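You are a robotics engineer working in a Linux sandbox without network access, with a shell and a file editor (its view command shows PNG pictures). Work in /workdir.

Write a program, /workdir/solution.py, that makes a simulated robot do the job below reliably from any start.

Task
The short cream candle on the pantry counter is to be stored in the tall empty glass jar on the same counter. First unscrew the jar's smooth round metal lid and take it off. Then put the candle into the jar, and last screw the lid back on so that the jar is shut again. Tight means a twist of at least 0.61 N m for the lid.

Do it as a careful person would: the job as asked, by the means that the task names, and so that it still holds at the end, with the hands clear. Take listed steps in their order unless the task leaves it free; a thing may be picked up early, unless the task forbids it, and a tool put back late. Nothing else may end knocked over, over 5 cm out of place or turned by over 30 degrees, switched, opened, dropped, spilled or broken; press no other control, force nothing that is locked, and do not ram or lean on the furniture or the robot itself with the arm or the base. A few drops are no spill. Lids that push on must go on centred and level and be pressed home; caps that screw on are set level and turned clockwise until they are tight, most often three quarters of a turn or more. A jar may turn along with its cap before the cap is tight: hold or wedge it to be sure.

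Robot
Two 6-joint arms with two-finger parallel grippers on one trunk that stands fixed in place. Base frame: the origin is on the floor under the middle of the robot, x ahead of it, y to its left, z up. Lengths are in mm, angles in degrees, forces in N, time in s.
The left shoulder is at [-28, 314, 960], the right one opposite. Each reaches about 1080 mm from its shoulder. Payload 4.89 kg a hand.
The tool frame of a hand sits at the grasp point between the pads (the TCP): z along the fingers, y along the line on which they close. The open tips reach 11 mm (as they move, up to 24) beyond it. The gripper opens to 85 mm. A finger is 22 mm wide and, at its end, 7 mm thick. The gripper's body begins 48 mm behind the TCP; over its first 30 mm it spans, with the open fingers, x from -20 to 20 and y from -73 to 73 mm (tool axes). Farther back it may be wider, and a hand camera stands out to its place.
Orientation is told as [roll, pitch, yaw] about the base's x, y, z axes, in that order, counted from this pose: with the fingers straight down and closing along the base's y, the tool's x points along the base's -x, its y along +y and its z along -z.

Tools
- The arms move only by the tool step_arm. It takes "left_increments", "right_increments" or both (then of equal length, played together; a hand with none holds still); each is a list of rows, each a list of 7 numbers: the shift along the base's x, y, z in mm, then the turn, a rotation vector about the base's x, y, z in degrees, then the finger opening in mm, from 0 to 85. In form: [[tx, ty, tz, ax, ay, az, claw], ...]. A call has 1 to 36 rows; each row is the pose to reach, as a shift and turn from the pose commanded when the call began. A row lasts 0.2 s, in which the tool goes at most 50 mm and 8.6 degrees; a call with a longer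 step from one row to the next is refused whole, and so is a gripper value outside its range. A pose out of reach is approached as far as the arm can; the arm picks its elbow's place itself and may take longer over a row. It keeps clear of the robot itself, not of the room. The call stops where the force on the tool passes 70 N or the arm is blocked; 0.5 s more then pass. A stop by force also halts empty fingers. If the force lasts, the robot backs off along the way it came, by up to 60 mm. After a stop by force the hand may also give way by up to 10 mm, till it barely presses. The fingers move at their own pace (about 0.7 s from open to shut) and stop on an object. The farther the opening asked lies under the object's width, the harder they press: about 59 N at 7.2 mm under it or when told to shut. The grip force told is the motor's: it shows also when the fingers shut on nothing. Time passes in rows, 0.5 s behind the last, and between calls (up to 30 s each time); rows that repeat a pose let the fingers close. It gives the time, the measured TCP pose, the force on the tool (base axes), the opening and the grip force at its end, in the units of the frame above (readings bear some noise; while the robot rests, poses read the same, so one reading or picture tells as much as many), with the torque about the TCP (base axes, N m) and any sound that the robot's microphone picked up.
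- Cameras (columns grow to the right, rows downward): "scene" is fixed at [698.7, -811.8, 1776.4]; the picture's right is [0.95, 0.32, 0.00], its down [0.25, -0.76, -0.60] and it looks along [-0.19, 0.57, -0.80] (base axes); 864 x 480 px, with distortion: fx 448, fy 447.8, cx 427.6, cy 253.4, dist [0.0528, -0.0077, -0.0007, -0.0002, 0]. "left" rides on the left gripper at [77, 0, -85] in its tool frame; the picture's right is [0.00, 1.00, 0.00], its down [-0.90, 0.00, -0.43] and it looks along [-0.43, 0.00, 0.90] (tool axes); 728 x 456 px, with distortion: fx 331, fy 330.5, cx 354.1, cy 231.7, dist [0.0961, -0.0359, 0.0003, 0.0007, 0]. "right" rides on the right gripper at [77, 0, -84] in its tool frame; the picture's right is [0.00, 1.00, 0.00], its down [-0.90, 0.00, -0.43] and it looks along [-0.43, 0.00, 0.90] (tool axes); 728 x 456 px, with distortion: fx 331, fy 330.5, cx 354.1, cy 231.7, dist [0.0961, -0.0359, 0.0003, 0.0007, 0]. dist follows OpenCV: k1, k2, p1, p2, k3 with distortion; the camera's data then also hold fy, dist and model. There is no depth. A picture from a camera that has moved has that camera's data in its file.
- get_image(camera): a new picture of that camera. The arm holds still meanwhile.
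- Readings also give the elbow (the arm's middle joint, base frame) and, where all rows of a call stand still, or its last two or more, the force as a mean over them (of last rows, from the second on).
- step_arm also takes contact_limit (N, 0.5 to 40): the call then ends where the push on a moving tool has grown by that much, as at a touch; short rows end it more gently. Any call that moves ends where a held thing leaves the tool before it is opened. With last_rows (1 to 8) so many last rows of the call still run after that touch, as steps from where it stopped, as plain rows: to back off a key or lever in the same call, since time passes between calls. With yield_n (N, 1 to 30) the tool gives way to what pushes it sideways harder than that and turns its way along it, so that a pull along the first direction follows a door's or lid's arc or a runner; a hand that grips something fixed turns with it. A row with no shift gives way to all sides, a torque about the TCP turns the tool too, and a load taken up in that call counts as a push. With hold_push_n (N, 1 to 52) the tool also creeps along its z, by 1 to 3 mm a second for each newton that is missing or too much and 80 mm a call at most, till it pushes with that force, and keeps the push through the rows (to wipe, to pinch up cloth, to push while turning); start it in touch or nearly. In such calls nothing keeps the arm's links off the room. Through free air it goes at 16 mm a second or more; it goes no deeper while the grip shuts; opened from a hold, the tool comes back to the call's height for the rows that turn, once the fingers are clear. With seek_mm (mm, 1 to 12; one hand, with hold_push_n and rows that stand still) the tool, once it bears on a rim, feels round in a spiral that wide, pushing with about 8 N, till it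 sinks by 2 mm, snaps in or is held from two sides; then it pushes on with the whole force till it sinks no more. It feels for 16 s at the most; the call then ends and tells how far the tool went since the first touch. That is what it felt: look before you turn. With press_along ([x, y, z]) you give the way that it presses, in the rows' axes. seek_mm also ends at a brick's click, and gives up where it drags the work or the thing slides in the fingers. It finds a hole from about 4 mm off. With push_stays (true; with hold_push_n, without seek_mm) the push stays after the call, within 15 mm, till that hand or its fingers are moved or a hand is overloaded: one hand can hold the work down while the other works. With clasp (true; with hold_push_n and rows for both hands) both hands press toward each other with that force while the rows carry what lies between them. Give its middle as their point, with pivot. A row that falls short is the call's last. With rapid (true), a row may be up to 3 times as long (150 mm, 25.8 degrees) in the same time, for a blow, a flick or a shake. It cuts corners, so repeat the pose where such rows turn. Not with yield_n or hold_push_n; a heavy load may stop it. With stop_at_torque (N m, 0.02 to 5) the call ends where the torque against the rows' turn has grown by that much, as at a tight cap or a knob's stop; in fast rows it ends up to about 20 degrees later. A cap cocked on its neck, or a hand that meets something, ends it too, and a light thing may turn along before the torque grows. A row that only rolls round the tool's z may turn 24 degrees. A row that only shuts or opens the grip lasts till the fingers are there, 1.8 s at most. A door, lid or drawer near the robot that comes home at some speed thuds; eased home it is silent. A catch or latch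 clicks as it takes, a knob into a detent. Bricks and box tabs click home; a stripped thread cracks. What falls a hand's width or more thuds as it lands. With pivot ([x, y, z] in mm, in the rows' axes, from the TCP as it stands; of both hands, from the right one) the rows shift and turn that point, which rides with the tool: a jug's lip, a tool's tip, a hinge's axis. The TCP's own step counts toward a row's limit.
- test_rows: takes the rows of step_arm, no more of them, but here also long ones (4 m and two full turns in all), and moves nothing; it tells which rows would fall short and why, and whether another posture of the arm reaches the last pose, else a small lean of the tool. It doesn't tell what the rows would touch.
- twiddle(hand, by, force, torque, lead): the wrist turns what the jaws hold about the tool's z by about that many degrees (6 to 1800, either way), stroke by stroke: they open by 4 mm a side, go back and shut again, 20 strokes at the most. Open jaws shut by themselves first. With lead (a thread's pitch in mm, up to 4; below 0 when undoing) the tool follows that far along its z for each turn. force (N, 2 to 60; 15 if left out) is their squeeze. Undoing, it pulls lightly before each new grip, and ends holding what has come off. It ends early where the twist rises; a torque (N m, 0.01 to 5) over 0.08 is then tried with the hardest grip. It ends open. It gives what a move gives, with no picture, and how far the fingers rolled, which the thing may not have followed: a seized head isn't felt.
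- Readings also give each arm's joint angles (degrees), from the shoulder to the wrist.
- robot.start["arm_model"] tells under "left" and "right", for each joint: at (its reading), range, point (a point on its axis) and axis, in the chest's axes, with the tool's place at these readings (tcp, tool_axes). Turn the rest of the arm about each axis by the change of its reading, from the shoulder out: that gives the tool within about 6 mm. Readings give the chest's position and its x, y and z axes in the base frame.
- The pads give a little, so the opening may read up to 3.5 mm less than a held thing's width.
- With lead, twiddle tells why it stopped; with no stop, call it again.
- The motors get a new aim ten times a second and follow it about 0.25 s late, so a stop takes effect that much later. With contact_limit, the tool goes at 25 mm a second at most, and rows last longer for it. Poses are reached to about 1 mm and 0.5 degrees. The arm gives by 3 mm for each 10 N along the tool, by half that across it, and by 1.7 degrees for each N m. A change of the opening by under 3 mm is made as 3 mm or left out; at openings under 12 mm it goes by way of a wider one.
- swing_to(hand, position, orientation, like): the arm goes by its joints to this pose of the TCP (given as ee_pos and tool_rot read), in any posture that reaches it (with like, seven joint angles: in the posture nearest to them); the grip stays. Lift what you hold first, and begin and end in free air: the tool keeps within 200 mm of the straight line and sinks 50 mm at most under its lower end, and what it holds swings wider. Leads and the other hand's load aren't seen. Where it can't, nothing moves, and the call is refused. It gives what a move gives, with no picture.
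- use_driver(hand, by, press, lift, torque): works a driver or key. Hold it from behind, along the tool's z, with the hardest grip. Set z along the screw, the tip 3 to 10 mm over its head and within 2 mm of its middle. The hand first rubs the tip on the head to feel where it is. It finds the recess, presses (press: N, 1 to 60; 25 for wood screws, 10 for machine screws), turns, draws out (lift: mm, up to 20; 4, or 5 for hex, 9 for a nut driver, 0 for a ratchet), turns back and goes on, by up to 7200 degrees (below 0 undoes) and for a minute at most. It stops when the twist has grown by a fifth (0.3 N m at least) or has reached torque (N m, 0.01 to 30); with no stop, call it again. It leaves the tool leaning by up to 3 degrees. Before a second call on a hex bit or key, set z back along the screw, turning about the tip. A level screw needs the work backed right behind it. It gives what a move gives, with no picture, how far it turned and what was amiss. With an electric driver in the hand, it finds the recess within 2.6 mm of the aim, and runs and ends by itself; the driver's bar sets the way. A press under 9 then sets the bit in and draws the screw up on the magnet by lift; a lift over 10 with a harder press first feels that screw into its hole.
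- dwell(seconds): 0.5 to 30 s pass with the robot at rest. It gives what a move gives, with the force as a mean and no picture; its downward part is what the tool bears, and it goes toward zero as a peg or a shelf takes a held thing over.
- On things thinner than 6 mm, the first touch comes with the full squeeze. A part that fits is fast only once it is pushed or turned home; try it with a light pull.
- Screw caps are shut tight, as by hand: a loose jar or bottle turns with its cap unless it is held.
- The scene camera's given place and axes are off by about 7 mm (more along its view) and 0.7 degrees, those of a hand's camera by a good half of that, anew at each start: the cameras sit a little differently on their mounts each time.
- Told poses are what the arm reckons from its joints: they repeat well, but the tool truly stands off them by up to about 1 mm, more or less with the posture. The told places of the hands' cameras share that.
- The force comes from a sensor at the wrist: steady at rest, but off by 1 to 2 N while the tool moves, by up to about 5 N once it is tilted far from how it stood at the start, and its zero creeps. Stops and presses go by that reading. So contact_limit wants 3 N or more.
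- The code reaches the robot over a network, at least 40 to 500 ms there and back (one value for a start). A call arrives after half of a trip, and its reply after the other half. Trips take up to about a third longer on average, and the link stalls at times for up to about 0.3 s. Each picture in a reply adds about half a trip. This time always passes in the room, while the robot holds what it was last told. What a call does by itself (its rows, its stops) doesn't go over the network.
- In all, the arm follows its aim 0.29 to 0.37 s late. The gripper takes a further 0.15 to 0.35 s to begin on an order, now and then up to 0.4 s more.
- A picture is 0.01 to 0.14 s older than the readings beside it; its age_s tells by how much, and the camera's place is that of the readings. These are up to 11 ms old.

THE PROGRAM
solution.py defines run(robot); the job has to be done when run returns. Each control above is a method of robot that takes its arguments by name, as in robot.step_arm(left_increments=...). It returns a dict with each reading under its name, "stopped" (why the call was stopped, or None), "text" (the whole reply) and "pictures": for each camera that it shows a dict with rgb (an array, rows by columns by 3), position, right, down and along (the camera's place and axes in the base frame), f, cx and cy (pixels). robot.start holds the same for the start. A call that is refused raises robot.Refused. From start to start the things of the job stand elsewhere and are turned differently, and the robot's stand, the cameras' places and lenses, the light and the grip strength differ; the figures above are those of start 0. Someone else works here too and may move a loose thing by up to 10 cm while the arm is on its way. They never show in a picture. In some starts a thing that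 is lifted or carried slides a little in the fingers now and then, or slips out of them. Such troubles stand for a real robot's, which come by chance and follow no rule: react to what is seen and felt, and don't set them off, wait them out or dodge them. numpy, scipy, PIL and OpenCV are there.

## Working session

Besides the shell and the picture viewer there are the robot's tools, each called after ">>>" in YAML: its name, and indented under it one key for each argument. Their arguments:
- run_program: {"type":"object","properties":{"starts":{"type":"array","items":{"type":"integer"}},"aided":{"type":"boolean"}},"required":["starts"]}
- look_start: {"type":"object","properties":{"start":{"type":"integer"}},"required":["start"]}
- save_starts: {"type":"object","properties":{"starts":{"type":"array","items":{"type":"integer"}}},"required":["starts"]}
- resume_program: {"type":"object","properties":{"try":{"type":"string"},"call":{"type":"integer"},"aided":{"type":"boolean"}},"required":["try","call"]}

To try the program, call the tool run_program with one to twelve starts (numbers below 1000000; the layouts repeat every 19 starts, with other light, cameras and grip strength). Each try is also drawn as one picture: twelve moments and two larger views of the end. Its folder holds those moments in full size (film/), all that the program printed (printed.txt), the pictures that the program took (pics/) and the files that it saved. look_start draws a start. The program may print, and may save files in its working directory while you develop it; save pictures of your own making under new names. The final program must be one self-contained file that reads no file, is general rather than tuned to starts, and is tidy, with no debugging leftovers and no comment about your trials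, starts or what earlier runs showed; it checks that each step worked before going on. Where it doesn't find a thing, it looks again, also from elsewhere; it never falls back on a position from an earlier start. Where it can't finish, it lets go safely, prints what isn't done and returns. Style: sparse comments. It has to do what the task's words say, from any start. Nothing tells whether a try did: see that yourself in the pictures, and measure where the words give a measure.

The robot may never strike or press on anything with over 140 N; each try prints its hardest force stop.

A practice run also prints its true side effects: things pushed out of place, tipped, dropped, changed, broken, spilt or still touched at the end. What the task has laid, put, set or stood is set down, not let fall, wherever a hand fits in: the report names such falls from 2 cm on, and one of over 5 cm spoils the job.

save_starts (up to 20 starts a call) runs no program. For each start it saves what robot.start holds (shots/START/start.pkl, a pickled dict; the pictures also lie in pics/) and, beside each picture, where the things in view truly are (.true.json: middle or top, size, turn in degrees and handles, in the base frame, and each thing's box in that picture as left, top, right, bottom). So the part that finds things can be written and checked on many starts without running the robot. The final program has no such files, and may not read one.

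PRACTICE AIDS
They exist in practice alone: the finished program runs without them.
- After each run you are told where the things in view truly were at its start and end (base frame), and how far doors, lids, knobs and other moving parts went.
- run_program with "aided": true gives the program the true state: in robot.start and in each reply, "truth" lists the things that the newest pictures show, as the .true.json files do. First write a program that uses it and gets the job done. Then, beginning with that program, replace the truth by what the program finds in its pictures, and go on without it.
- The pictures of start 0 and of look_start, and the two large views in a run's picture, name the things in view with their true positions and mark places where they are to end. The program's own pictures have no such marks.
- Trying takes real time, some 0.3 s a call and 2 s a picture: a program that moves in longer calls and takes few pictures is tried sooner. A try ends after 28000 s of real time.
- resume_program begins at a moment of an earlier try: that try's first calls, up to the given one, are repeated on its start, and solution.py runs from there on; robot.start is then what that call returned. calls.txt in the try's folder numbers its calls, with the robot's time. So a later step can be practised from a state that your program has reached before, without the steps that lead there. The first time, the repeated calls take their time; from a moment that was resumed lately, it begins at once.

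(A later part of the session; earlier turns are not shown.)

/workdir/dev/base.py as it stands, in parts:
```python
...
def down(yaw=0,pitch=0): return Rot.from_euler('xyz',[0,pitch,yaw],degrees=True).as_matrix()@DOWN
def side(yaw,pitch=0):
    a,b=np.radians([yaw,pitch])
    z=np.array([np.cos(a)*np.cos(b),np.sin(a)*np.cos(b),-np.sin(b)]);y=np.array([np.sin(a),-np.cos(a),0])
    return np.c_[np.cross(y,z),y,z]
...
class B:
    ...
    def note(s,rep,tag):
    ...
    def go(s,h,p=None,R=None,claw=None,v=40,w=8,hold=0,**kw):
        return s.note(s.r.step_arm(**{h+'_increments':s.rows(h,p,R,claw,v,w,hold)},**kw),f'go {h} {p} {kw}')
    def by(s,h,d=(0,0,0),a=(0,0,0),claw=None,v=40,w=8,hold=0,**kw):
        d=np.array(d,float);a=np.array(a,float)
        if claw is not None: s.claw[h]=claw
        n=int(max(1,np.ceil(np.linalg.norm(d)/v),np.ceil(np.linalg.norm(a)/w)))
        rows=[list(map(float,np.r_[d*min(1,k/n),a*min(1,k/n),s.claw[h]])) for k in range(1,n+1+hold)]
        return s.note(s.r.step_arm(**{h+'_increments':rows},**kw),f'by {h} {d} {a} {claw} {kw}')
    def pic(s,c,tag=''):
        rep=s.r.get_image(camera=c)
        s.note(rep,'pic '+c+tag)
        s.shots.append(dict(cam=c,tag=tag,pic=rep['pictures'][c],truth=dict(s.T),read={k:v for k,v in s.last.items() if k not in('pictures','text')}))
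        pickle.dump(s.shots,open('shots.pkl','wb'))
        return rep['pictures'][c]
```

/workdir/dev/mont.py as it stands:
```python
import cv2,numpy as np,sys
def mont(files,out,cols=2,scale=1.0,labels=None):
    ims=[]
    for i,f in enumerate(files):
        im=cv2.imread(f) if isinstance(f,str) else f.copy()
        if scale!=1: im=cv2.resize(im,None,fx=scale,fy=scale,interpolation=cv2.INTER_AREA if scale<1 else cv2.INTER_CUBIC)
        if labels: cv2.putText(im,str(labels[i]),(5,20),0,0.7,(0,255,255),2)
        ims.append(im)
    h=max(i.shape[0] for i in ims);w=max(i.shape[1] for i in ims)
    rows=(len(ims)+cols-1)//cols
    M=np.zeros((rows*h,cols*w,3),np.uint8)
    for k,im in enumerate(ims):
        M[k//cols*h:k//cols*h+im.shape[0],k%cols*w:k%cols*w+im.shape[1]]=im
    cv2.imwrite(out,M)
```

>>> resume_program:
  try: "004_start0"
  call: 68
  aided: true

```text
start 0: the program ran to its end; ended at 145 s after 32 calls; force stops 0; side effects: spare jar is still touched; candle n1 is still touched; picture: runs/005_start0/film.png
truly, at the start (base frame, mm): empty jar middle [659.0, -181.0, 962.0], turned 99.0 degrees; candle middle [632.0, -586.0, 901.0], turned 121.0 degrees; lid middle [659.0, -181.0, 1045.0], turned 99.0 degrees
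truly, at the end (base frame, mm): empty jar middle [659.0, -181.0, 962.0], turned 99.0 degrees; candle middle [659.0, -181.0, 1037.0], turned 121.0 degrees; lid middle [688.0, -339.0, 882.0], turned 0.0 degrees; slotted wooden block middle [837.0, -90.0, 975.0], turned -94.0 degrees; microwave start button middle [776.0, 76.0, 949.0], slid to -0.0 (shut 0.0, open 3.0); microwave timer dial middle [769.0, 94.0, 1012.0], turned to 0.0 degrees (shut 0.0, open 180.0); microwave stop button middle [776.0, 113.0, 949.0], slid to -0.0 (shut 0.0, open 3.0); rice sack middle [962.0, -344.0, 1034.0], turned -96.0 degrees; bread roll middle [760.0, -545.0, 902.0]; roll pan middle [760.0, -600.0, 885.0], turned -90.0 degrees
truly, parts that move: microwave timer dial turns from 0 (shut) to 180 (open) degrees: 0 at the start, 0 to 0 on the way, 0 at the end; microwave start button slides from 0 (shut) to 3 (open) mm: -0 at the start, -0 to -0 on the way, -0 at the end; microwave stop button slides from 0 (shut) to 3 (open) mm: -0 at the start, -0 to -0 on the way, -0 at the end
2, -0.11, -0.17] LF [0.5, 1.6, -1.0]
      T [('lid', [688.0, -339.0, 882.0], 0.0, 0), ('candle', [632.0, -586.0, 901.0], 121.0, 0), ('empty jar', [659.0, -181.0, 962.0], 99.0, 0)]
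== by right [ 0.  0. 40.] [0. 0. 0.] None {} | None []
    t 130.7 [631.8, -585.9, 975.2] [0.0, 0.0, -0.4] F [-0.3, 0.3, -0.6] M [-0.05, -0.03, 0.0] w 37.7 58.8 LM [-0.01, -0.06, -0.18] LF [0.6, 1.6, -1.2]
      T [('lid', [688.0, -339.0, 882.0], 0.0, 0), ('candle', [632.0, -586.0, 941.0], 121.0, 0), ('empty jar', [659.0, -181.0, 962.0], 99.0, 0)]
== go right [np.float64(632.0), np.float64(-586.0), 1120] {} | None []
    t 133.2 [631.5, -585.7, 1120.2] [0.0, 0.0, -0.5] F [-0.5, 0.4, -0.7] M [-0.06, -0.1, 0.03] w 37.7 58.5 LM [0.0, -0.04, -0.17] LF [0.6, 1.4, -0.9]
== go right [np.float64(658.7), np.float64(-181.1), 1120] {} | None []
    t 137.5 [659.6, -181.1, 1119.9] [0.0, 0.0, -0.4] F [-0.5, 0.0, -0.9] M [0.0, -0.07, -0.01] w 37.7 58.6 LM [-0.09, -0.07, -0.24] LF [0.9, 1.0, -0.8]
      T [('lid', [688.0, -339.0, 882.0], 0.0, 0), ('candle', [660.0, -181.0, 1085.0], 121.0, 0), ('empty jar', [660.0, -181.0, 962.0], 99.0, 0)]
      T [('lid', [688.0, -339.0, 882.0], 0.0, 0), ('candle', [660.0, -181.0, 1085.0], 121.0, 0), ('empty jar', [660.0, -181.0, 962.0], 99.0, 0)]
== go right [np.float64(658.7), np.float64(-181.1), 1080] {'contact_limit': 4} | None []
    t 141.2 [659.1, -181.5, 1079.4] [0.0, 0.0, -0.5] F [-0.6, 0.3, -0.6] M [-0.08, -0.1, 0.02] w 37.7 59.4 LM [-0.02, -0.09, -0.21] LF [0.8, 1.5, -0.8]
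      T [('lid', [688.0, -339.0, 882.0], 0.0, 0), ('candle', [659.0, -182.0, 1045.0], 121.0, 0), ('empty jar', [660.0, -181.0, 962.0], 99.0, 0)]
== go right [np.float64(658.7), np.float64(-181.1), 1030] {'contact_limit': 4} | stopped in row 7 (right hand): the force on the tool changed by as much as was asked; the commanded pose now lies on the row's line, as far along as the tool got ["stopped in row 7 (right hand): the force on the tool changed by as much as was asked; the commanded pose now lies on the row's line, as far along as the tool got"]
    t 143.7 [658.9, -181.1, 1071.3] [0.1, 0.0, -0.5] F [0.6, 0.0, 1.6] M [0.05, -0.05, -0.01] w 37.7 58.5 LM [-0.05, -0.1, -0.22] LF [0.8, 1.5, -0.9]
      T [('lid', [688.0, -339.0, 882.0], 0.0, 0), ('candle', [659.0, -181.0, 1037.0], 121.0, 0), ('empty jar', [659.0, -181.0, 962.0], 99.0, 0)]
      T [('lid', [688.0, -339.0, 882.0], 0.0, 0), ('candle', [659.0, -181.0, 1037.0], 121.0, 0), ('empty jar', [659.0, -181.0, 962.0], 99.0, 0)]
```

```bash
cd /workdir; grep -v "^      T" runs/005_start0/printed.txt | cut -c1-200 | head -30; tail -32 runs/005_start0/calls.txt | tr '\n' ';'; cd dev; python3 -c "
from mont import *
import glob
f=sorted(glob.glob('../runs/005_start0/pics/*.png'))
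f=[x for x in f if '000_' not in x][-15:]
mont(f,'m0.jpg',cols=3,scale=.85,labels=[x[-14:] for x in f])"
```

```text
== start | None []
    t 100.9 [658.6, -181.3, 1063.3] [0.0, 0.0, 89.8] F [-0.63, 0.12, -0.34] M [-0.06, -0.05, 0.01] w 66.3 57.0 LM [-0.07, -0.11, -0.17] LF [0.3, 1.3, -1.2]
== by right [ 0.  0. 15.] [0. 0. 0.] None {} | None []
    t 102.2 [658.6, -181.0, 1078.6] [0.0, 0.0, 89.8] F [-0.2, 0.0, -0.4] M [-0.02, -0.03, 0.02] w 66.3 56.8 LM [-0.04, -0.06, -0.18] LF [0.5, 1.3, -0.9]
== go right [690, -340, 1075] {} | None []
    t 106.3 [690.1, -340.3, 1074.8] [0.0, -0.1, 0.4] F [-0.3, 0.6, -0.3] M [-0.12, -0.04, 0.03] w 66.3 56.8 LM [-0.08, -0.12, -0.21] LF [0.9, 1.3, -1.3]
== go right [690, -340, 905] {} | None []
    t 109.3 [689.4, -339.6, 905.2] [0.0, 0.0, 0.0] F [0.1, 0.1, 0.4] M [-0.04, 0.01, 0.02] w 66.3 56.1 LM [-0.07, -0.12, -0.16] LF [0.7, 1.0, -1.2]
== by right [  0.   0. -20.] [0. 0. 0.] None {'contact_limit': 4} | stopped in row 9 (right hand): the force on the tool changed by as much as was asked; the commanded pose now lies on the row's line,
    t 112.0 [689.8, -339.9, 892.8] [0.0, 0.0, 0.0] F [0.1, -0.3, 1.3] M [0.02, -0.02, 0.03] w 66.3 56.0 LM [-0.07, -0.12, -0.17] LF [0.6, 1.2, -1.3]
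== by right [0. 0. 0.] [0. 0. 0.] 85 {} | None []
    t 113.7 [689.8, -339.9, 892.9] [0.0, 0.0, 0.0] F [-0.02, -0.43, 0.98] M [0.06, -0.02, 0.02] w 85.3 0.0 LM [-0.05, -0.09, -0.21] LF [0.5, 1.5, -1.1]
== by right [ 0.  0. 60.] [0. 0. 0.] None {} | None []
    t 115.0 [689.8, -339.8, 952.5] [0.0, 0.0, 0.0] F [0.1, 0.4, -0.7] M [-0.07, 0.01, -0.01] w 85.3 0.2 LM [-0.05, -0.09, -0.17] LF [0.6, 1.3, -1.2]
== go right [690, -340, 1110] {} | None []
    t 117.0 [689.5, -339.7, 1110.0] [0.0, 0.0, 0.0] F [0.1, 0.2, -0.1] M [-0.04, 0.0, 0.0] w 85.3 0.2 LM [-0.05, -0.1, -0.19] LF [0.8, 1.3, -1.2]
== go right [np.float64(658.7), np.float64(-181.1), 1110] {} | None []
    t 119.3 [659.1, -181.4, 1110.2] [-0.1, 0.0, 0.0] F [-0.1, 0.4, 0.5] M [-0.06, -0.02, 0.04] w 85.3 0.1 LM [-0.07, -0.05, -0.19] LF [0.5, 1.2, -1.0]
== go right [np.float64(632.0), np.float64(-586.0), 1110] {} | None []
    t 123.0 [632.2, -586.6, 1110.3] [0.1, 0.0, 0.1] F [-0.2, 1.1, 0.0] M [-0.17, -0.02, 0.02] w 85.3 0.1 LM [-0.01, -0.12, -0.17] LF [0.9, 1.8, -1.0]
== go right [np.float64(632.0), np.float64(-586.0), 980] {} | None []
    t 124.7 [631.7, -585.7, 979.3] [0.0, 0.1, 0.1] F [-0.5, 0.8, 0.3] M [-0.14, -0.06, 0.03] w 85.3 0.1 LM [-0.07, -0.13, -0.16] LF [0.7, 1.8, -1.0]
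== go right [np.float64(632.0), np.float64(-586.0), 935] {} | None []
    t 126.5 [631.9, -586.0, 935.6] [0.0, 0.0, -0.5] F [-0.31, 0.49, 0.46] M [-0.1, -0.13, 0.01] w 60.3 0.0 LM [-0.03, -0.1, -0.17] LF [0.4, 1.7, -1.1]
== by right [0. 0. 0.] [0. 0. 0.] 0 {} | None []
    t 129.2 [631.9, -586.0, 935.9] [0.0, 0.0, -0.5] F [-0.7, 0.57, 0.87] M [-0.09, -0.15, 0.0] w 37.7 58.4 LM [-0.02, -0.11, -0.17] LF [0.5, 1.6, -1.0]
== by right [ 0.  0. 40.] [0. 0. 0.] None {} | None []
    t 130.7 [631.8, -585.9, 975.2] [0.0, 0.0, -0.4] F [-0.3, 0.3, -0.6] M [-0.05, -0.03, 0.0] w 37.7 58.8 LM [-0.01, -0.06, -0.18] LF [0.6, 1.6, -1.2]
== go right [np.float64(632.0), np.float64(-586.0), 1120] {} | None []
    t 133.2 [631.5, -585.7, 1120.2] [0.0, 0.0, -0.5] F [-0.5, 0.4, -0.7] M [-0.06, -0.1, 0.03] w 37.7 58.5 LM [0.0, -0.04, -0.17] LF [0.6, 1.4, -0.9]
69 102.2 s step_arm;70 102.4 s get_image;71 102.8 s get_image;72 106.3 s step_arm;73 106.5 s get_image;74 106.9 s get_image;75 109.3 s step_arm;76 112.0 s step_arm;77 113.7 s step_arm;78 115.0 s step_arm;79 115.2 s get_image;80 117.0 s step_arm;81 117.3 s get_image;82 119.3 s step_arm;83 119.6 s get_image;84 123.0 s step_arm;85 124.7 s step_arm;86 126.5 s step_arm;87 126.7 s get_image;88 129.2 s step_arm;89 129.4 s get_image;90 130.7 s step_arm;91 130.9 s get_image;92 133.2 s step_arm;93 137.5 s step_arm;94 137.7 s get_image;95 138.1 s get_image;96 141.2 s step_arm;97 141.4 s get_image;98 143.7 s step_arm;99 144.0 s get_image;100 144.3 s get_image;
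```

View /workdir/dev/m0.jpg

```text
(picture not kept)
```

```bash
cd /workdir; cat dev/base.py - > solution.py <<'E'
def run(robot):
    b=B(robot)
    b.claw['left']=0;b.claw['right']=0
    J=np.array([658.7,-181.1]);L=np.array([688,-339.])
    b.by('right',d=(0,0,1.5))
    b.by('right',claw=50,hold=3);b.pic('left')
    b.by('right',d=(0,0,40),claw=85);b.pic('right');b.pic('scene')
    b.go('right',[*L,1110]);b.go('right',[*L,950]);b.go('right',[*L,893.5],v=10,contact_limit=5)
    b.by('right',claw=0,hold=2);b.pic('right')
    b.go('right',[*L,1080],v=25)
    b.go('right',[*J,1080],down(90),v=25);b.pic('right');b.pic('left')
    b.by('right',d=(0,0,-25),v=2,contact_limit=4);b.pic('left')
    for k in range(6):
        b.by('right',a=(0,0,-30),w=8,hold=2,hold_push_n=6)
    b.pic('left')
    b.by('right',claw=85,hold=1)
    b.by('right',a=(0,0,180),w=22)
    b.by('right',claw=0,hold=1)
    for k in range(6):
        r=b.by('right',a=(0,0,-30),w=3,hold=2,hold_push_n=6,stop_at_torque=.9)
        b.pic('left')
        if r['stopped']:break
    b.note(robot.dwell(seconds=.5),'dwell')
    b.by('right',claw=85,hold=1)
    b.by('right',d=(0,0,60))
    b.by('left',claw=85,hold=1)
    b.by('left',d=-side(-35)[:,2]*120,v=10);b.pic('left')
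E
```

```text
(no output)
```

>>> resume_program:
  try: "005_start0"
  call: 98
  aided: true

```text
start 0: the program ran to its end; ended at 222 s after 45 calls; force stops 0; side effects: none; picture: runs/006_start0/film.png
truly, at the start (base frame, mm): empty jar middle [659.0, -181.0, 962.0], turned 99.0 degrees; candle middle [632.0, -586.0, 901.0], turned 121.0 degrees; lid middle [659.0, -181.0, 1045.0], turned 99.0 degrees
truly, at the end (base frame, mm): empty jar middle [660.0, -181.0, 962.0], turned 99.0 degrees; candle middle [661.0, -171.0, 905.0], turned 140.0 degrees; lid middle [660.0, -181.0, 1047.0], turned 91.0 degrees; slotted wooden block middle [837.0, -90.0, 975.0], turned -94.0 degrees; baking cupboard latch middle [595.0, -18.0, 733.0], turned to -0.0 degrees (shut 0.0, open 90.0); microwave timer dial middle [769.0, 94.0, 1012.0], turned to 0.0 degrees (shut 0.0, open 180.0); rice sack middle [962.0, -344.0, 1034.0], turned -96.0 degrees; stoneware bowl middle [905.0, -169.0, 1466.0], turned -90.0 degrees; bread roll middle [760.0, -545.0, 902.0]; stoneware bowl middle [905.0, -169.0, 1490.0], turned -91.0 degrees
truly, parts that move: microwave start button slides from 0 (shut) to 3 (open) mm: -0 at the start, -0 to -0 on the way, -0 at the end; microwave timer dial turns from 0 (shut) to 180 (open) degrees: 0 at the start, 0 to 0 on the way, 0 at the end; microwave stop button slides from 0 (shut) to 3 (open) mm: -0 at the start, -0 to -0 on the way, -0 at the end; baking cupboard latch turns from 0 (shut) to 90 (open) degrees: -0 at the start, -0 to -0 on the way, -0 at the end
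'lid', [659.0, -181.0, 1048.0], -179.0, 0), ('candle', [660.0, -171.0, 905.0], 140.0, 0), ('empty jar', [659.0, -181.0, 962.0], 99.0, 0)]
== by right [0. 0. 0.] [  0.   0. -30.] None {'hold_push_n': 6, 'stop_at_torque': 0.9} | None []
    t 203.8 [658.5, -181.0, 1059.6] [-0.5, 0.1, -29.7] F [0.71, 1.17, 6.47] M [-0.2, 0.07, 0.02] w 66.3 58.1 LM [-0.18, 0.11, -0.39] LF [0.3, 0.8, -1.2]
      T [('lid', [659.0, -181.0, 1047.0], 151.0, 0), ('candle', [660.0, -171.0, 905.0], 140.0, 0), ('empty jar', [659.0, -181.0, 962.0], 99.0, 0)]
== by right [0. 0. 0.] [  0.   0. -30.] None {'hold_push_n': 6, 'stop_at_torque': 0.9} | None []
    t 207.5 [658.9, -180.5, 1058.9] [-0.5, 0.2, -59.6] F [0.61, 1.25, 6.58] M [-0.03, 0.01, 0.01] w 66.3 58.1 LM [-0.01, 0.2, -0.24] LF [-0.5, 1.2, -0.2]
      T [('lid', [659.0, -181.0, 1047.0], 121.0, 0), ('candle', [660.0, -171.0, 905.0], 140.0, 0), ('empty jar', [659.0, -181.0, 962.0], 99.0, 0)]
== by right [0. 0. 0.] [  0.   0. -30.] None {'hold_push_n': 6, 'stop_at_torque': 0.9} | None []
    t 211.2 [659.3, -180.4, 1058.5] [-0.4, 0.3, -89.4] F [0.1, 2.12, 5.72] M [-0.01, 0.47, 0.08] w 66.3 57.6 LM [-0.06, -0.39, -0.42] LF [1.4, 1.0, -1.3]
      T [('lid', [659.0, -181.0, 1047.0], 91.0, 0), ('candle', [661.0, -171.0, 905.0], 140.0, 0), ('empty jar', [659.0, -181.0, 962.0], 99.0, 0)]
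== dwell | None []
    t 212.9 [659.1, -180.4, 1058.4] [-0.5, 0.3, -89.5] F [-0.12, 1.64, 7.3] M [0.01, 0.2, 0.05] w 66.3 57.8 LM [0.02, -0.09, -0.38] LF [1.6, 0.9, -1.1]
== by right [0. 0. 0.] [0. 0. 0.] 85 {} | None []
    t 215.6 [659.6, -180.2, 1058.4] [-0.6, 0.3, -89.4] F [-0.04, -0.17, -0.02] M [0.0, -0.07, 0.03] w 85.3 0.2 LM [-0.03, -0.08, -0.33] LF [2.3, 2.0, -1.0]
== by right [ 0.  0. 60.] [0. 0. 0.] None {} | None []
    t 216.9 [658.7, -181.4, 1116.1] [0.0, 0.5, -89.9] F [0.4, -0.3, -0.6] M [0.01, 0.06, 0.01] w 85.3 0.1 LM [-0.03, -0.11, -0.34] LF [2.2, 2.3, -1.2]
== by left [0. 0. 0.] [0. 0. 0.] 85 {} | None []
    t 218.6 [658.9, -180.6, 975.2] [-138.3, 89.9, 6.3] F [1.64, 2.31, -1.17] M [-0.11, -0.09, -0.34] w 85.3 0.0 LM [-0.11, -0.09, -0.34] LF [1.7, 2.3, -1.2]
== by left [-98.29824531  68.82917236   0.        ] [0. 0. 0.] None {} | None []
    t 222.0 [560.6, -111.8, 975.2] [-143.4, 89.9, 1.2] F [1.6, 1.6, -1.4] M [-0.13, -0.11, -0.25] w 85.3 0.1 LM [-0.13, -0.11, -0.25] LF [1.6, 1.6, -1.4]
      T [('lid', [660.0, -181.0, 1047.0], 91.0, 0), ('candle', [661.0, -171.0, 905.0], 140.0, 0), ('empty jar', [660.0, -181.0, 962.0], 99.0, 0)]
```

```bash
cd /workdir; cat runs/006_start0/printed.txt | cut -c1-170 | sed -n '20,70p'; tail -45 runs/006_start0/calls.txt | tr '\n' ';'
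```

```text
      T [('lid', [689.0, -339.0, 882.0], 0.0, 0), ('candle', [660.0, -171.0, 905.0], 140.0, 0), ('empty jar', [659.0, -181.0, 962.0], 99.0, 0)]
== go right [np.float64(688.0), np.float64(-339.0), 1080] {} | None []
    t 161.5 [687.8, -339.1, 1079.9] [0.0, 0.0, -0.5] F [-0.4, 0.3, -0.4] M [-0.05, -0.06, 0.0] w 69.2 52.5 LM [-0.04, -0.12, -0.26] LF [1.1, 2.1, -1.2]
== go right [np.float64(658.7), np.float64(-181.1), 1080] {} | None []
    t 164.8 [659.1, -181.5, 1079.8] [0.0, 0.2, 90.2] F [-0.2, -0.7, 0.1] M [0.09, -0.04, -0.01] w 69.2 52.6 LM [-0.02, -0.09, -0.24] LF [1.3, 1.5, -1.4]
      T [('lid', [659.0, -180.0, 1105.0], 90.0, 2), ('candle', [660.0, -171.0, 905.0], 140.0, 0), ('empty jar', [659.0, -181.0, 962.0], 99.0, 0)]
      T [('lid', [659.0, -180.0, 1105.0], 90.0, 2), ('candle', [660.0, -171.0, 905.0], 140.0, 0), ('empty jar', [659.0, -181.0, 962.0], 99.0, 0)]
== by right [  0.   0. -25.] [0. 0. 0.] None {'contact_limit': 4} | stopped in row 11 (right hand): the force on the tool changed by as much as was asked; the commanded p
    t 168.4 [659.1, -181.5, 1064.4] [-0.1, 0.2, 90.2] F [0.3, -0.1, 1.3] M [-0.01, 0.0, 0.02] w 69.2 52.9 LM [-0.04, -0.13, -0.25] LF [1.4, 1.4, -1.3]
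      T [('lid', [659.0, -180.0, 1089.0], 90.0, 2), ('candle', [660.0, -171.0, 905.0], 140.0, 0), ('empty jar', [659.0, -181.0, 962.0], 99.0, 0)]
== by right [0. 0. 0.] [  0.   0. -30.] None {'hold_push_n': 6} | None []
    t 170.9 [659.1, -180.9, 1063.9] [-0.4, 0.1, 60.2] F [0.95, 1.64, 5.62] M [-0.11, -0.16, 0.05] w 69.7 52.2 LM [-0.1, -0.18, -0.24] LF [2.3, 0.5, -1.6]
== by right [0. 0. 0.] [  0.   0. -30.] None {'hold_push_n': 6} | None []
    t 173.0 [659.2, -181.0, 1062.9] [-0.2, 0.1, 30.4] F [1.12, 0.88, 5.58] M [-0.09, -0.16, 0.09] w 71.5 48.3 LM [0.0, -0.07, -0.28] LF [0.9, 1.0, -1.0]
== by right [0. 0. 0.] [  0.   0. -30.] None {'hold_push_n': 6} | None []
    t 175.2 [659.4, -181.3, 1062.7] [-0.5, -0.1, 0.2] F [1.76, -0.25, 5.82] M [-0.14, -0.11, 0.08] w 71.5 48.1 LM [-0.04, -0.14, -0.34] LF [0.5, 2.0, -1.4]
== by right [0. 0. 0.] [  0.   0. -30.] None {'hold_push_n': 6} | None []
    t 177.3 [659.6, -181.8, 1062.7] [-0.2, -0.3, -29.6] F [1.77, 0.21, 5.69] M [-0.27, -0.02, 0.07] w 71.5 48.5 LM [-0.03, -0.14, -0.33] LF [0.3, 1.6, -1.3]
== by right [0. 0. 0.] [  0.   0. -30.] None {'hold_push_n': 6} | None []
    t 179.4 [659.1, -181.5, 1062.7] [-0.2, -0.1, -59.7] F [0.75, -1.57, 5.41] M [-0.17, 0.05, 0.05] w 71.5 48.2 LM [-0.06, -0.13, -0.29] LF [0.7, 2.3, -1.2]
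== by right [0. 0. 0.] [  0.   0. -30.] None {'hold_push_n': 6} | None []
    t 181.5 [659.1, -181.5, 1062.7] [0.0, 0.0, -89.8] F [0.26, -2.5, 6.66] M [-0.07, 0.18, 0.08] w 71.5 48.5 LM [-0.12, -0.14, -0.33] LF [0.9, 3.2, -1.2]
      T [('lid', [659.0, -183.0, 1090.0], -90.0, 4), ('candle', [660.0, -171.0, 905.0], 140.0, 0), ('empty jar', [659.0, -181.0, 962.0], 99.0, 0)]
== by right [0. 0. 0.] [0. 0. 0.] 85 {} | None []
    t 184.1 [659.1, -181.5, 1063.0] [0.0, 0.0, -89.8] F [-0.01, 0.0, 0.37] M [0.0, -0.04, 0.02] w 85.3 0.0 LM [-0.01, -0.08, -0.24] LF [0.7, 2.0, -1.0]
== by right [0. 0. 0.] [  0.   0. 180.] None {} | None []
    t 186.8 [659.0, -181.6, 1060.6] [-0.1, 0.4, 90.4] F [-0.7, 0.0, -0.1] M [-0.04, -0.11, 0.03] w 85.3 0.1 LM [-0.03, -0.09, -0.28] LF [0.9, 2.0, -1.0]
== by right [0. 0. 0.] [0. 0. 0.] 0 {} | None []
    t 189.4 [659.3, -181.4, 1061.1] [-0.3, 0.3, 90.3] F [-0.4, -0.26, 1.31] M [-0.01, -0.18, 0.02] w 66.3 57.9 LM [-0.05, -0.16, -0.36] LF [0.4, 2.2, -1.0]
== by right [0. 0. 0.] [  0.   0. -30.] None {'hold_push_n': 6, 'stop_at_torque': 0.9} | None []
    t 192.7 [659.5, -181.5, 1060.9] [-0.4, 0.2, 60.5] F [-0.38, 0.56, 5.51] M [-0.01, -0.01, 0.04] w 66.3 58.4 LM [-0.16, -0.38, -0.22] LF [0.9, 1.4, -1.9]
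      T [('lid', [660.0, -181.0, 1048.0], -119.0, 0), ('candle', [660.0, -171.0, 905.0], 140.0, 0), ('empty jar', [659.0, -181.0, 962.0], 99.0, 0)]
== by right [0. 0. 0.] [  0.   0. -30.] None {'hold_push_n': 6, 'stop_at_torque': 0.9} | None []
    t 196.4 [659.1, -181.4, 1060.4] [-0.7, 0.1, 30.4] F [-0.23, 0.61, 6.26] M [-0.27, -0.01, 0.06] w 66.3 58.4 LM [0.01, -0.09, -0.33] LF [0.1, 1.7, -1.3]
      T [('lid', [659.0, -181.0, 1048.0], -149.0, 0), ('candle', [660.0, -171.0, 905.0], 140.0, 0), ('empty jar', [659.0, -181.0, 962.0], 99.0, 0)]
== by right [0. 0. 0.] [  0.   0. -30.] None {'hold_push_n': 6, 'stop_at_torque': 0.9} | None []
    t 200.1 [658.9, -181.0, 1060.0] [-0.7, 0.2, 0.4] F [-0.74, 0.73, 5.55] M [-0.3, 0.03, 0.05] w 66.3 58.4 LM [-0.03, -0.15, -0.39] LF [-0.1, 2.2, -1.6]
      T [('lid', [659.0, -181.0, 1048.0], -179.0, 0), ('candle', [660.0, -171.0, 905.0], 140.0, 0), ('empty jar', [659.0, -181.0, 962.0], 99.0, 0)]
== by right [0. 0. 0.] [  0.   0. -30.] None {'hold_push_n': 6, 'stop_at_torque': 0.9} | None []
    t 203.8 [658.5, -181.0, 1059.6] [-0.5, 0.1, -29.7] F [0.71, 1.17, 6.47] M [-0.2, 0.07, 0.02] w 66.3 58.1 LM [-0.18, 0.11, -0.39] LF [0.3, 0.8, -1.2]
      T [('lid', [659.0, -181.0, 1047.0], 151.0, 0), ('candle', [660.0, -171.0, 905.0], 140.0, 0), ('empty jar', [659.0, -181.0, 962.0], 99.0, 0)]
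== by right [0. 0. 0.] [  0.   0. -30.] None {'hold_push_n': 6, 'stop_at_torque': 0.9} | None []
    t 207.5 [658.9, -180.5, 1058.9] [-0.5, 0.2, -59.6] F [0.61, 1.25, 6.58] M [-0.03, 0.01, 0.01] w 66.3 58.1 LM [-0.01, 0.2, -0.24] LF [-0.5, 1.2, -0.2]
      T [('lid', [659.0, -181.0, 1047.0], 121.0, 0), ('candle', [660.0, -171.0, 905.0], 140.0, 0), ('empty jar', [659.0, -181.0, 962.0], 99.0, 0)]
== by right [0. 0. 0.] [  0.   0. -30.] None {'hold_push_n': 6, 'stop_at_torque': 0.9} | None []
    t 211.2 [659.3, -180.4, 1058.5] [-0.4, 0.3, -89.4] F [0.1, 2.12, 5.72] M [-0.01, 0.47, 0.08] w 66.3 57.6 LM [-0.06, -0.39, -0.42] LF [1.4, 1.0, -1.3]
      T [('lid', [659.0, -181.0, 1047.0], 91.0, 0), ('candle', [661.0, -171.0, 905.0], 140.0, 0), ('empty jar', [659.0, -181.0, 962.0], 99.0, 0)]
== dwell | None []
    t 212.9 [659.1, -180.4, 1058.4] [-0.5, 0.3, -89.5] F [-0.12, 1.64, 7.3] M [0.01, 0.2, 0.05] w 66.3 57.8 LM [0.02, -0.09, -0.38] LF [1.6, 0.9, -1.1]
== by right [0. 0. 0.] [0. 0. 0.] 85 {} | None []
    t 215.6 [659.6, -180.2, 1058.4] [-0.6, 0.3, -89.4] F [-0.04, -0.17, -0.02] M [0.0, -0.07, 0.03] w 85.3 0.2 LM [-0.03, -0.08, -0.33] LF [2.3, 2.0, -1.0]
99 144.5 s step_arm;100 146.6 s step_arm;101 146.8 s get_image;102 148.7 s step_arm;103 149.0 s get_image;104 149.3 s get_image;105 151.4 s step_arm;106 153.3 s step_arm;107 156.5 s step_arm;108 158.6 s step_arm;109 158.9 s get_image;110 161.5 s step_arm;111 164.8 s step_arm;112 165.1 s get_image;113 165.4 s get_image;114 168.4 s step_arm;115 168.7 s get_image;116 170.9 s step_arm;117 173.0 s step_arm;118 175.2 s step_arm;119 177.3 s step_arm;120 179.4 s step_arm;121 181.5 s step_arm;122 181.8 s get_image;123 184.1 s step_arm;124 186.8 s step_arm;125 189.4 s step_arm;126 192.7 s step_arm;127 192.9 s get_image;128 196.4 s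 step_arm;129 196.7 s get_image;130 200.1 s step_arm;131 200.3 s get_image;132 203.8 s step_arm;133 204.0 s get_image;134 207.5 s step_arm;135 207.8 s get_image;136 211.2 s step_arm;137 211.5 s get_image;138 212.9 s dwell;139 215.6 s step_arm;140 216.9 s step_arm;141 218.6 s step_arm;142 222.0 s step_arm;143 222.2 s get_image;
```

```bash
cd /workdir; cat runs/006_start0/printed.txt | cut -c1-170 | sed -n '1,20p'; cd dev; python3 -c "
from mont import *
import glob
f=sorted(glob.glob('../runs/006_start0/pics/*.png'))
f=[x for x in f if '000_' not in x][-15:]
f=f[:9]+f[-3:]
mont(f,'m0.jpg',cols=3,scale=.75,labels=[x[-14:] for x in f])"
```

```text
== start | stopped in row 7 (right hand): the force on the tool changed by as much as was asked; the commanded pose now lies on the row's line, as far along as the tool g
    t 143.4 [658.7, -181.7, 1071.6] [-0.1, 0.0, -0.4] F [0.3, -0.1, 0.8] M [-0.01, 0.03, 0.02] w 37.7 58.8 LM [-0.06, -0.11, -0.25] LF [1.1, 1.3, -1.3]
== by right [0.  0.  1.5] [0. 0. 0.] None {} | None []
    t 144.5 [658.6, -181.8, 1072.6] [0.0, 0.0, -0.5] F [0.1, -0.1, -0.4] M [0.0, 0.01, 0.01] w 37.7 58.3 LM [-0.05, -0.11, -0.26] LF [1.4, 1.4, -1.3]
== by right [0. 0. 0.] [0. 0. 0.] 50 {} | None ['heard: thud']
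    t 146.6 [658.6, -181.7, 1072.7] [0.0, 0.0, -0.5] F [0.17, -0.23, -0.12] M [0.0, 0.02, 0.0] w 50.4 0.1 LM [-0.07, -0.16, -0.24] LF [1.2, 2.4, -1.5]
      T [('lid', [690.0, -340.0, 882.0], 0.0, 0), ('candle', [661.0, -171.0, 905.0], 140.0, 0), ('empty jar', [660.0, -181.0, 962.0], 99.0, 0)]
== by right [ 0.  0. 40.] [0. 0. 0.] 85 {} | None []
    t 148.7 [658.5, -181.4, 1112.8] [0.0, 0.0, -0.5] F [0.2, -0.4, 0.1] M [0.06, 0.03, 0.0] w 85.3 0.0 LM [-0.05, -0.17, -0.22] LF [1.3, 2.4, -1.4]
      T [('lid', [690.0, -340.0, 882.0], 0.0, 0), ('candle', [661.0, -171.0, 905.0], 140.0, 0), ('empty jar', [660.0, -181.0, 962.0], 99.0, 0)]
      T [('lid', [690.0, -340.0, 882.0], 0.0, 0), ('candle', [661.0, -171.0, 905.0], 140.0, 0), ('empty jar', [660.0, -181.0, 962.0], 99.0, 0)]
== go right [np.float64(688.0), np.float64(-339.0), 1110] {} | None []
    t 151.4 [688.5, -339.0, 1110.2] [0.1, 0.0, -0.4] F [-0.7, 0.6, 0.2] M [-0.14, -0.1, 0.02] w 85.3 0.0 LM [-0.06, -0.14, -0.24] LF [1.4, 2.8, -1.0]
== go right [np.float64(688.0), np.float64(-339.0), 950] {} | None []
    t 153.3 [687.3, -338.6, 950.2] [0.0, 0.0, -0.4] F [-0.1, 0.3, 0.4] M [-0.03, -0.04, 0.01] w 85.3 0.0 LM [-0.06, -0.16, -0.26] LF [1.2, 2.3, -1.2]
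== go right [np.float64(688.0), np.float64(-339.0), 893.5] {'contact_limit': 5} | None []
    t 156.5 [688.2, -339.0, 893.4] [0.0, 0.0, -0.4] F [-0.3, -0.4, 0.3] M [0.04, -0.06, 0.03] w 85.3 0.1 LM [-0.02, -0.1, -0.24] LF [1.2, 1.6, -1.3]
== by right [0. 0. 0.] [0. 0. 0.] 0 {} | None []
    t 158.6 [688.2, -339.0, 893.6] [0.0, 0.0, -0.5] F [-0.46, -0.24, 0.53] M [0.02, -0.1, 0.03] w 66.3 58.3 LM [-0.09, -0.13, -0.28] LF [1.3, 2.0, -1.3]
      T [('lid', [689.0, -339.0, 882.0], 0.0, 0), ('candle', [660.0, -171.0, 905.0], 140.0, 0), ('empty jar', [659.0, -181.0, 962.0], 99.0, 0)]
```

View /workdir/dev/m0.jpg

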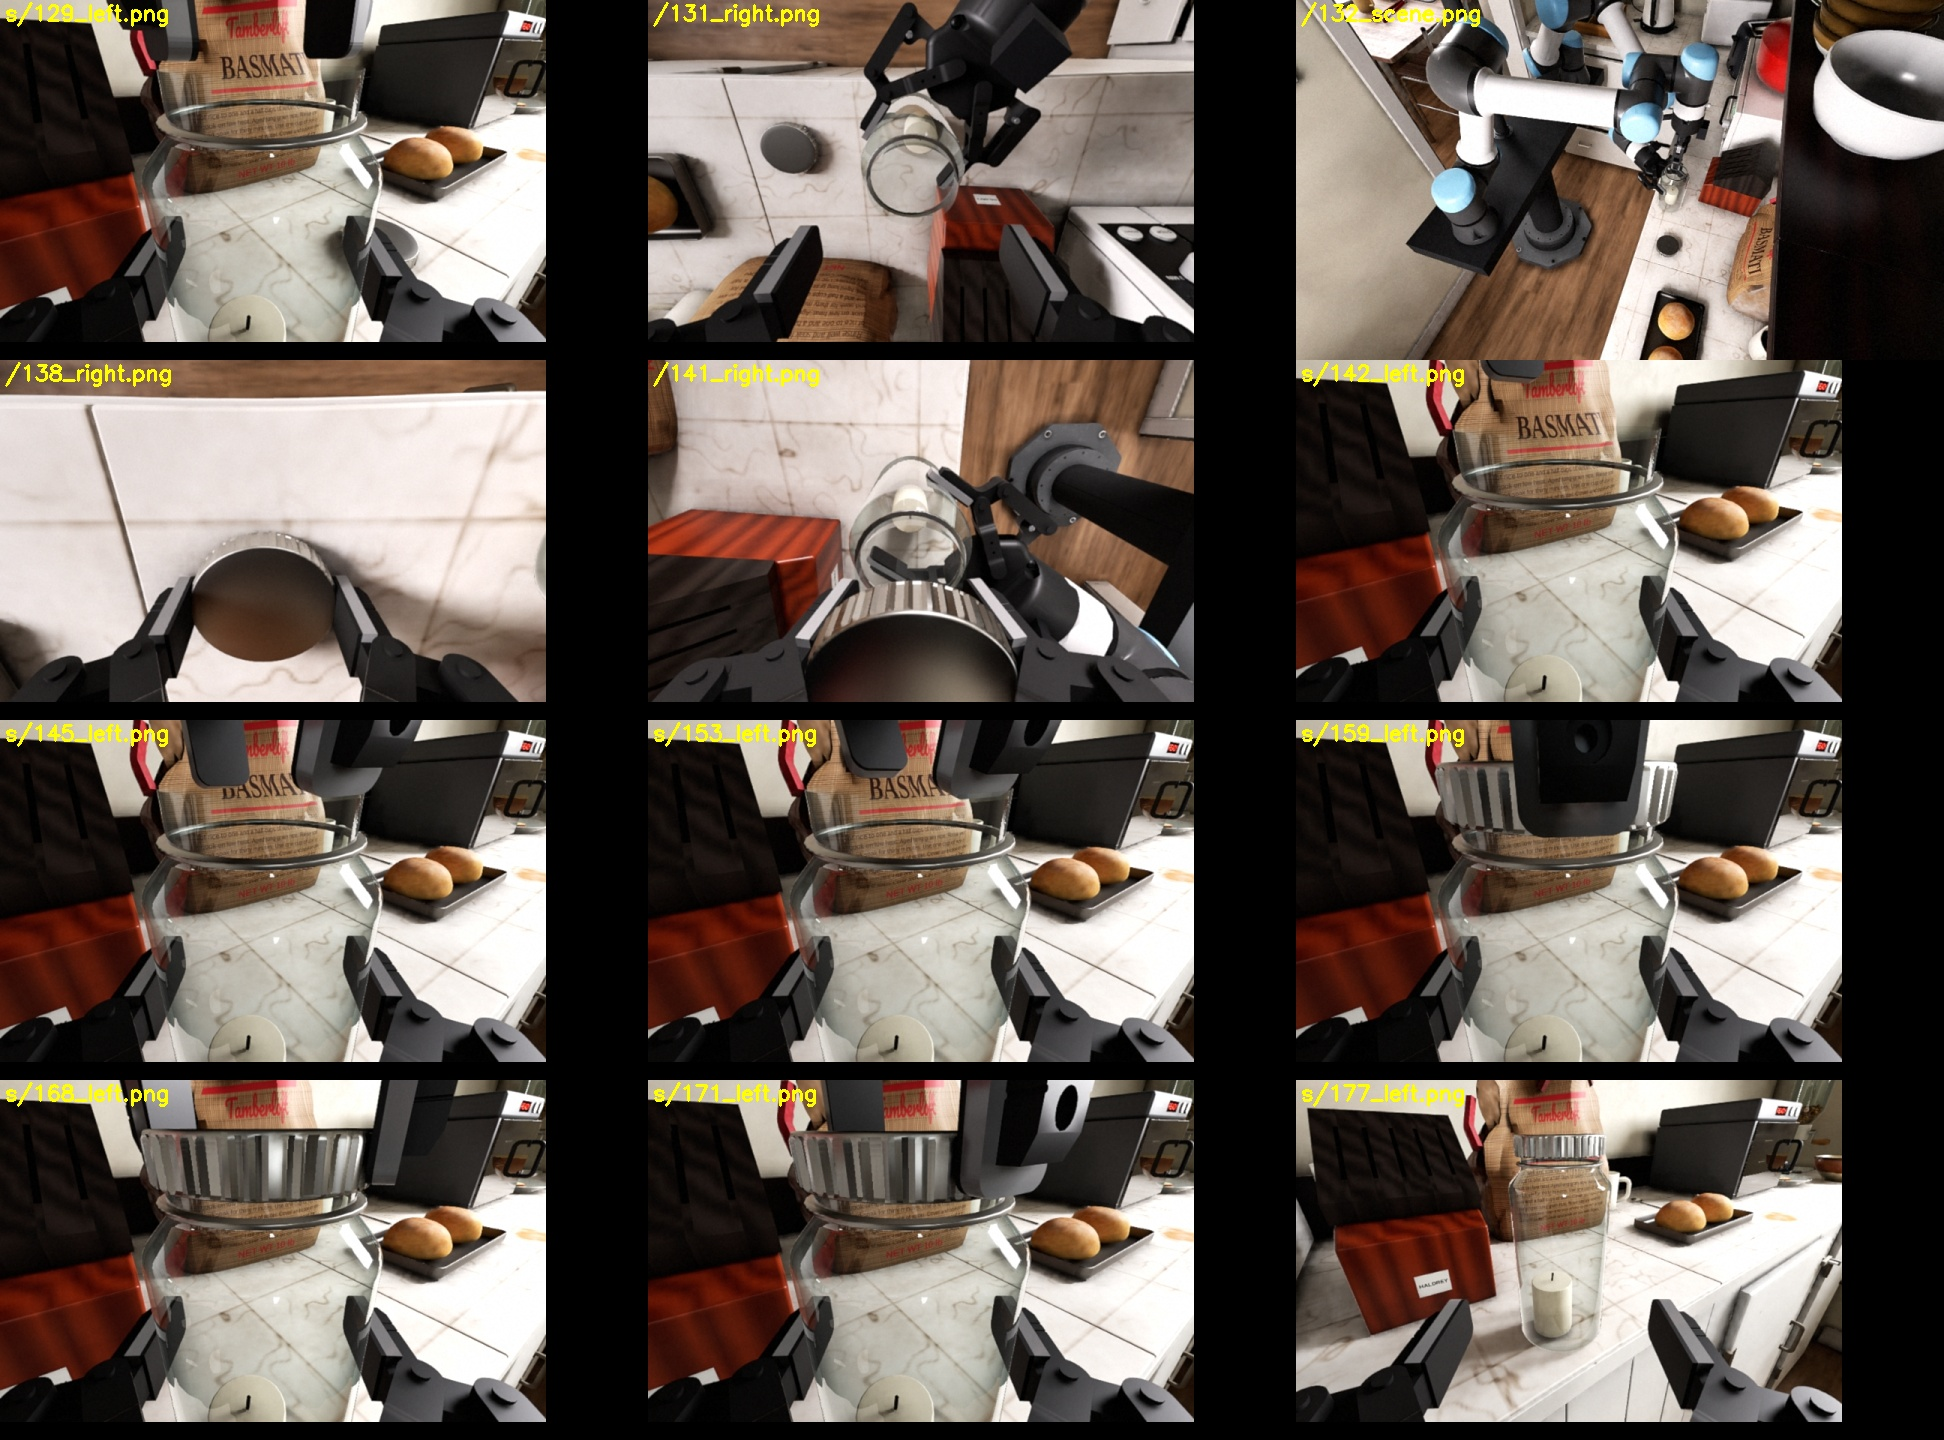

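```bash
cd /workdir; cat dev/base.py - > solution.py <<'E'
def run(robot):
    b=B(robot)
    b.claw['left']=0;b.claw['right']=0
    for k in range(7):
        b.by('right',d=(0,0,27 if k else 25),v=14);b.pic('right')
E
```

```text
(no output)
```

>>> resume_program:
  try: "006_start0"
  call: 108
  aided: true

```text
start 0: the program ran to its end; ended at 171 s after 14 calls; force stops 0; side effects: spare jar is still touched; spare jar/cap is still touched; picture: runs/007_start0/film.png
truly, at the start (base frame, mm): empty jar middle [659.0, -181.0, 962.0], turned 99.0 degrees; candle middle [632.0, -586.0, 901.0], turned 121.0 degrees; lid middle [659.0, -181.0, 1045.0], turned 99.0 degrees
truly, at the end (base frame, mm): empty jar middle [659.0, -181.0, 962.0], turned 99.0 degrees; candle middle [660.0, -171.0, 905.0], turned 140.0 degrees; lid middle [689.0, -339.0, 1068.0], turned 0.0 degrees; slotted wooden block middle [837.0, -90.0, 975.0], turned -94.0 degrees; bread roll middle [760.0, -545.0, 902.0]; rice sack middle [962.0, -344.0, 1034.0], turned -96.0 degrees; microwave timer dial middle [769.0, 94.0, 1012.0], turned to 0.0 degrees (shut 0.0, open 180.0); roll pan middle [760.0, -600.0, 885.0], turned -90.0 degrees; bread roll middle [760.0, -655.0, 902.0]; mug middle [971.0, -556.0, 921.0], turned -120.0 degrees
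truly, parts that move: microwave start button slides from 0 (shut) to 3 (open) mm: -0 at the start, -0 to -0 on the way, -0 at the end; microwave timer dial turns from 0 (shut) to 180 (open) degrees: 0 at the start, 0 to 0 on the way, 0 at the end; microwave stop button slides from 0 (shut) to 3 (open) mm: -0 at the start, -0 to -0 on the way, -0 at the end; baking cupboard latch turns from 0 (shut) to 90 (open) degrees: -0 at the start, -0 to -0 on the way, -0 at the end
0.09, -0.13, -0.28] LF [1.3, 2.0, -1.3]
== by right [ 0.  0. 25.] [0. 0. 0.] None {} | None []
    t 159.9 [687.9, -339.2, 917.9] [0.0, 0.0, -0.5] F [-0.1, 0.2, -0.2] M [-0.04, -0.05, 0.02] w 66.3 58.2 LM [-0.05, -0.12, -0.25] LF [1.2, 1.9, -1.3]
      T [('lid', [689.0, -339.0, 906.0], 0.0, 0), ('candle', [660.0, -171.0, 905.0], 140.0, 0), ('empty jar', [659.0, -181.0, 962.0], 99.0, 0)]
== by right [ 0.  0. 27.] [0. 0. 0.] None {} | None []
    t 161.6 [687.9, -339.0, 945.5] [0.0, 0.0, -0.5] F [-0.5, -0.1, -0.1] M [-0.02, -0.05, 0.02] w 66.3 58.0 LM [-0.06, -0.14, -0.26] LF [1.5, 1.7, -1.2]
      T [('lid', [689.0, -339.0, 934.0], 0.0, 0), ('candle', [660.0, -171.0, 905.0], 140.0, 0), ('empty jar', [659.0, -181.0, 962.0], 99.0, 0)]
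== by right [ 0.  0. 27.] [0. 0. 0.] None {} | None []
    t 163.3 [688.6, -338.7, 971.9] [0.0, 0.0, -0.5] F [0.4, -0.2, -0.2] M [0.01, 0.04, 0.0] w 66.3 57.7 LM [-0.03, -0.09, -0.25] LF [1.1, 1.8, -1.2]
      T [('lid', [690.0, -339.0, 961.0], 0.0, 0), ('candle', [660.0, -171.0, 905.0], 140.0, 0), ('empty jar', [659.0, -181.0, 962.0], 99.0, 0)]
== by right [ 0.  0. 27.] [0. 0. 0.] None {} | None []
    t 165.0 [688.1, -338.8, 999.1] [0.0, 0.0, -0.5] F [-0.3, -0.1, -0.4] M [0.01, -0.05, -0.01] w 66.3 58.8 LM [-0.05, -0.13, -0.24] LF [1.7, 1.2, -1.2]
      T [('lid', [689.0, -339.0, 987.0], 0.0, 0), ('candle', [660.0, -171.0, 905.0], 140.0, 0), ('empty jar', [659.0, -181.0, 962.0], 99.0, 0)]
== by right [ 0.  0. 27.] [0. 0. 0.] None {} | None []
    t 166.7 [688.2, -339.0, 1026.7] [0.0, 0.0, -0.5] F [-0.2, -0.1, -0.4] M [0.0, -0.03, 0.0] w 66.3 57.9 LM [-0.01, -0.08, -0.26] LF [1.5, 1.5, -1.1]
      T [('lid', [689.0, -339.0, 1015.0], 0.0, 0), ('candle', [660.0, -171.0, 905.0], 140.0, 0), ('empty jar', [659.0, -181.0, 962.0], 99.0, 0)]
== by right [ 0.  0. 27.] [0. 0. 0.] None {} | None []
    t 168.4 [687.8, -338.6, 1053.0] [0.0, 0.0, -0.5] F [-0.6, 0.4, -1.5] M [-0.05, -0.07, -0.01] w 66.3 58.1 LM [-0.05, -0.15, -0.21] LF [1.5, 1.2, -1.3]
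      T [('lid', [689.0, -339.0, 1041.0], 0.0, 0), ('candle', [660.0, -171.0, 905.0], 140.0, 0), ('empty jar', [659.0, -181.0, 962.0], 99.0, 0)]
== by right [ 0.  0. 27.] [0. 0. 0.] None {} | None []
    t 170.1 [687.7, -338.9, 1080.1] [0.0, 0.0, -0.5] F [-0.5, 0.3, 0.0] M [-0.07, -0.07, 0.01] w 66.3 58.5 LM [-0.01, -0.09, -0.27] LF [1.1, 2.0, -1.0]
      T [('lid', [689.0, -339.0, 1069.0], 0.0, 0), ('candle', [660.0, -171.0, 905.0], 140.0, 0), ('empty jar', [659.0, -181.0, 962.0], 99.0, 0)]
```

```bash
cd /workdir; cat dev/base.py - > solution.py <<'E'
def run(robot):
    b=B(robot)
    b.claw['left']=0;b.claw['right']=0
    for v in (25,25,40,15):
        b.go('right',[688,-339,1080],v=v);b.pic('right')
        b.go('right',[688,-339,920],v=v);b.pic('right')
E
```

```text
(no output)
```

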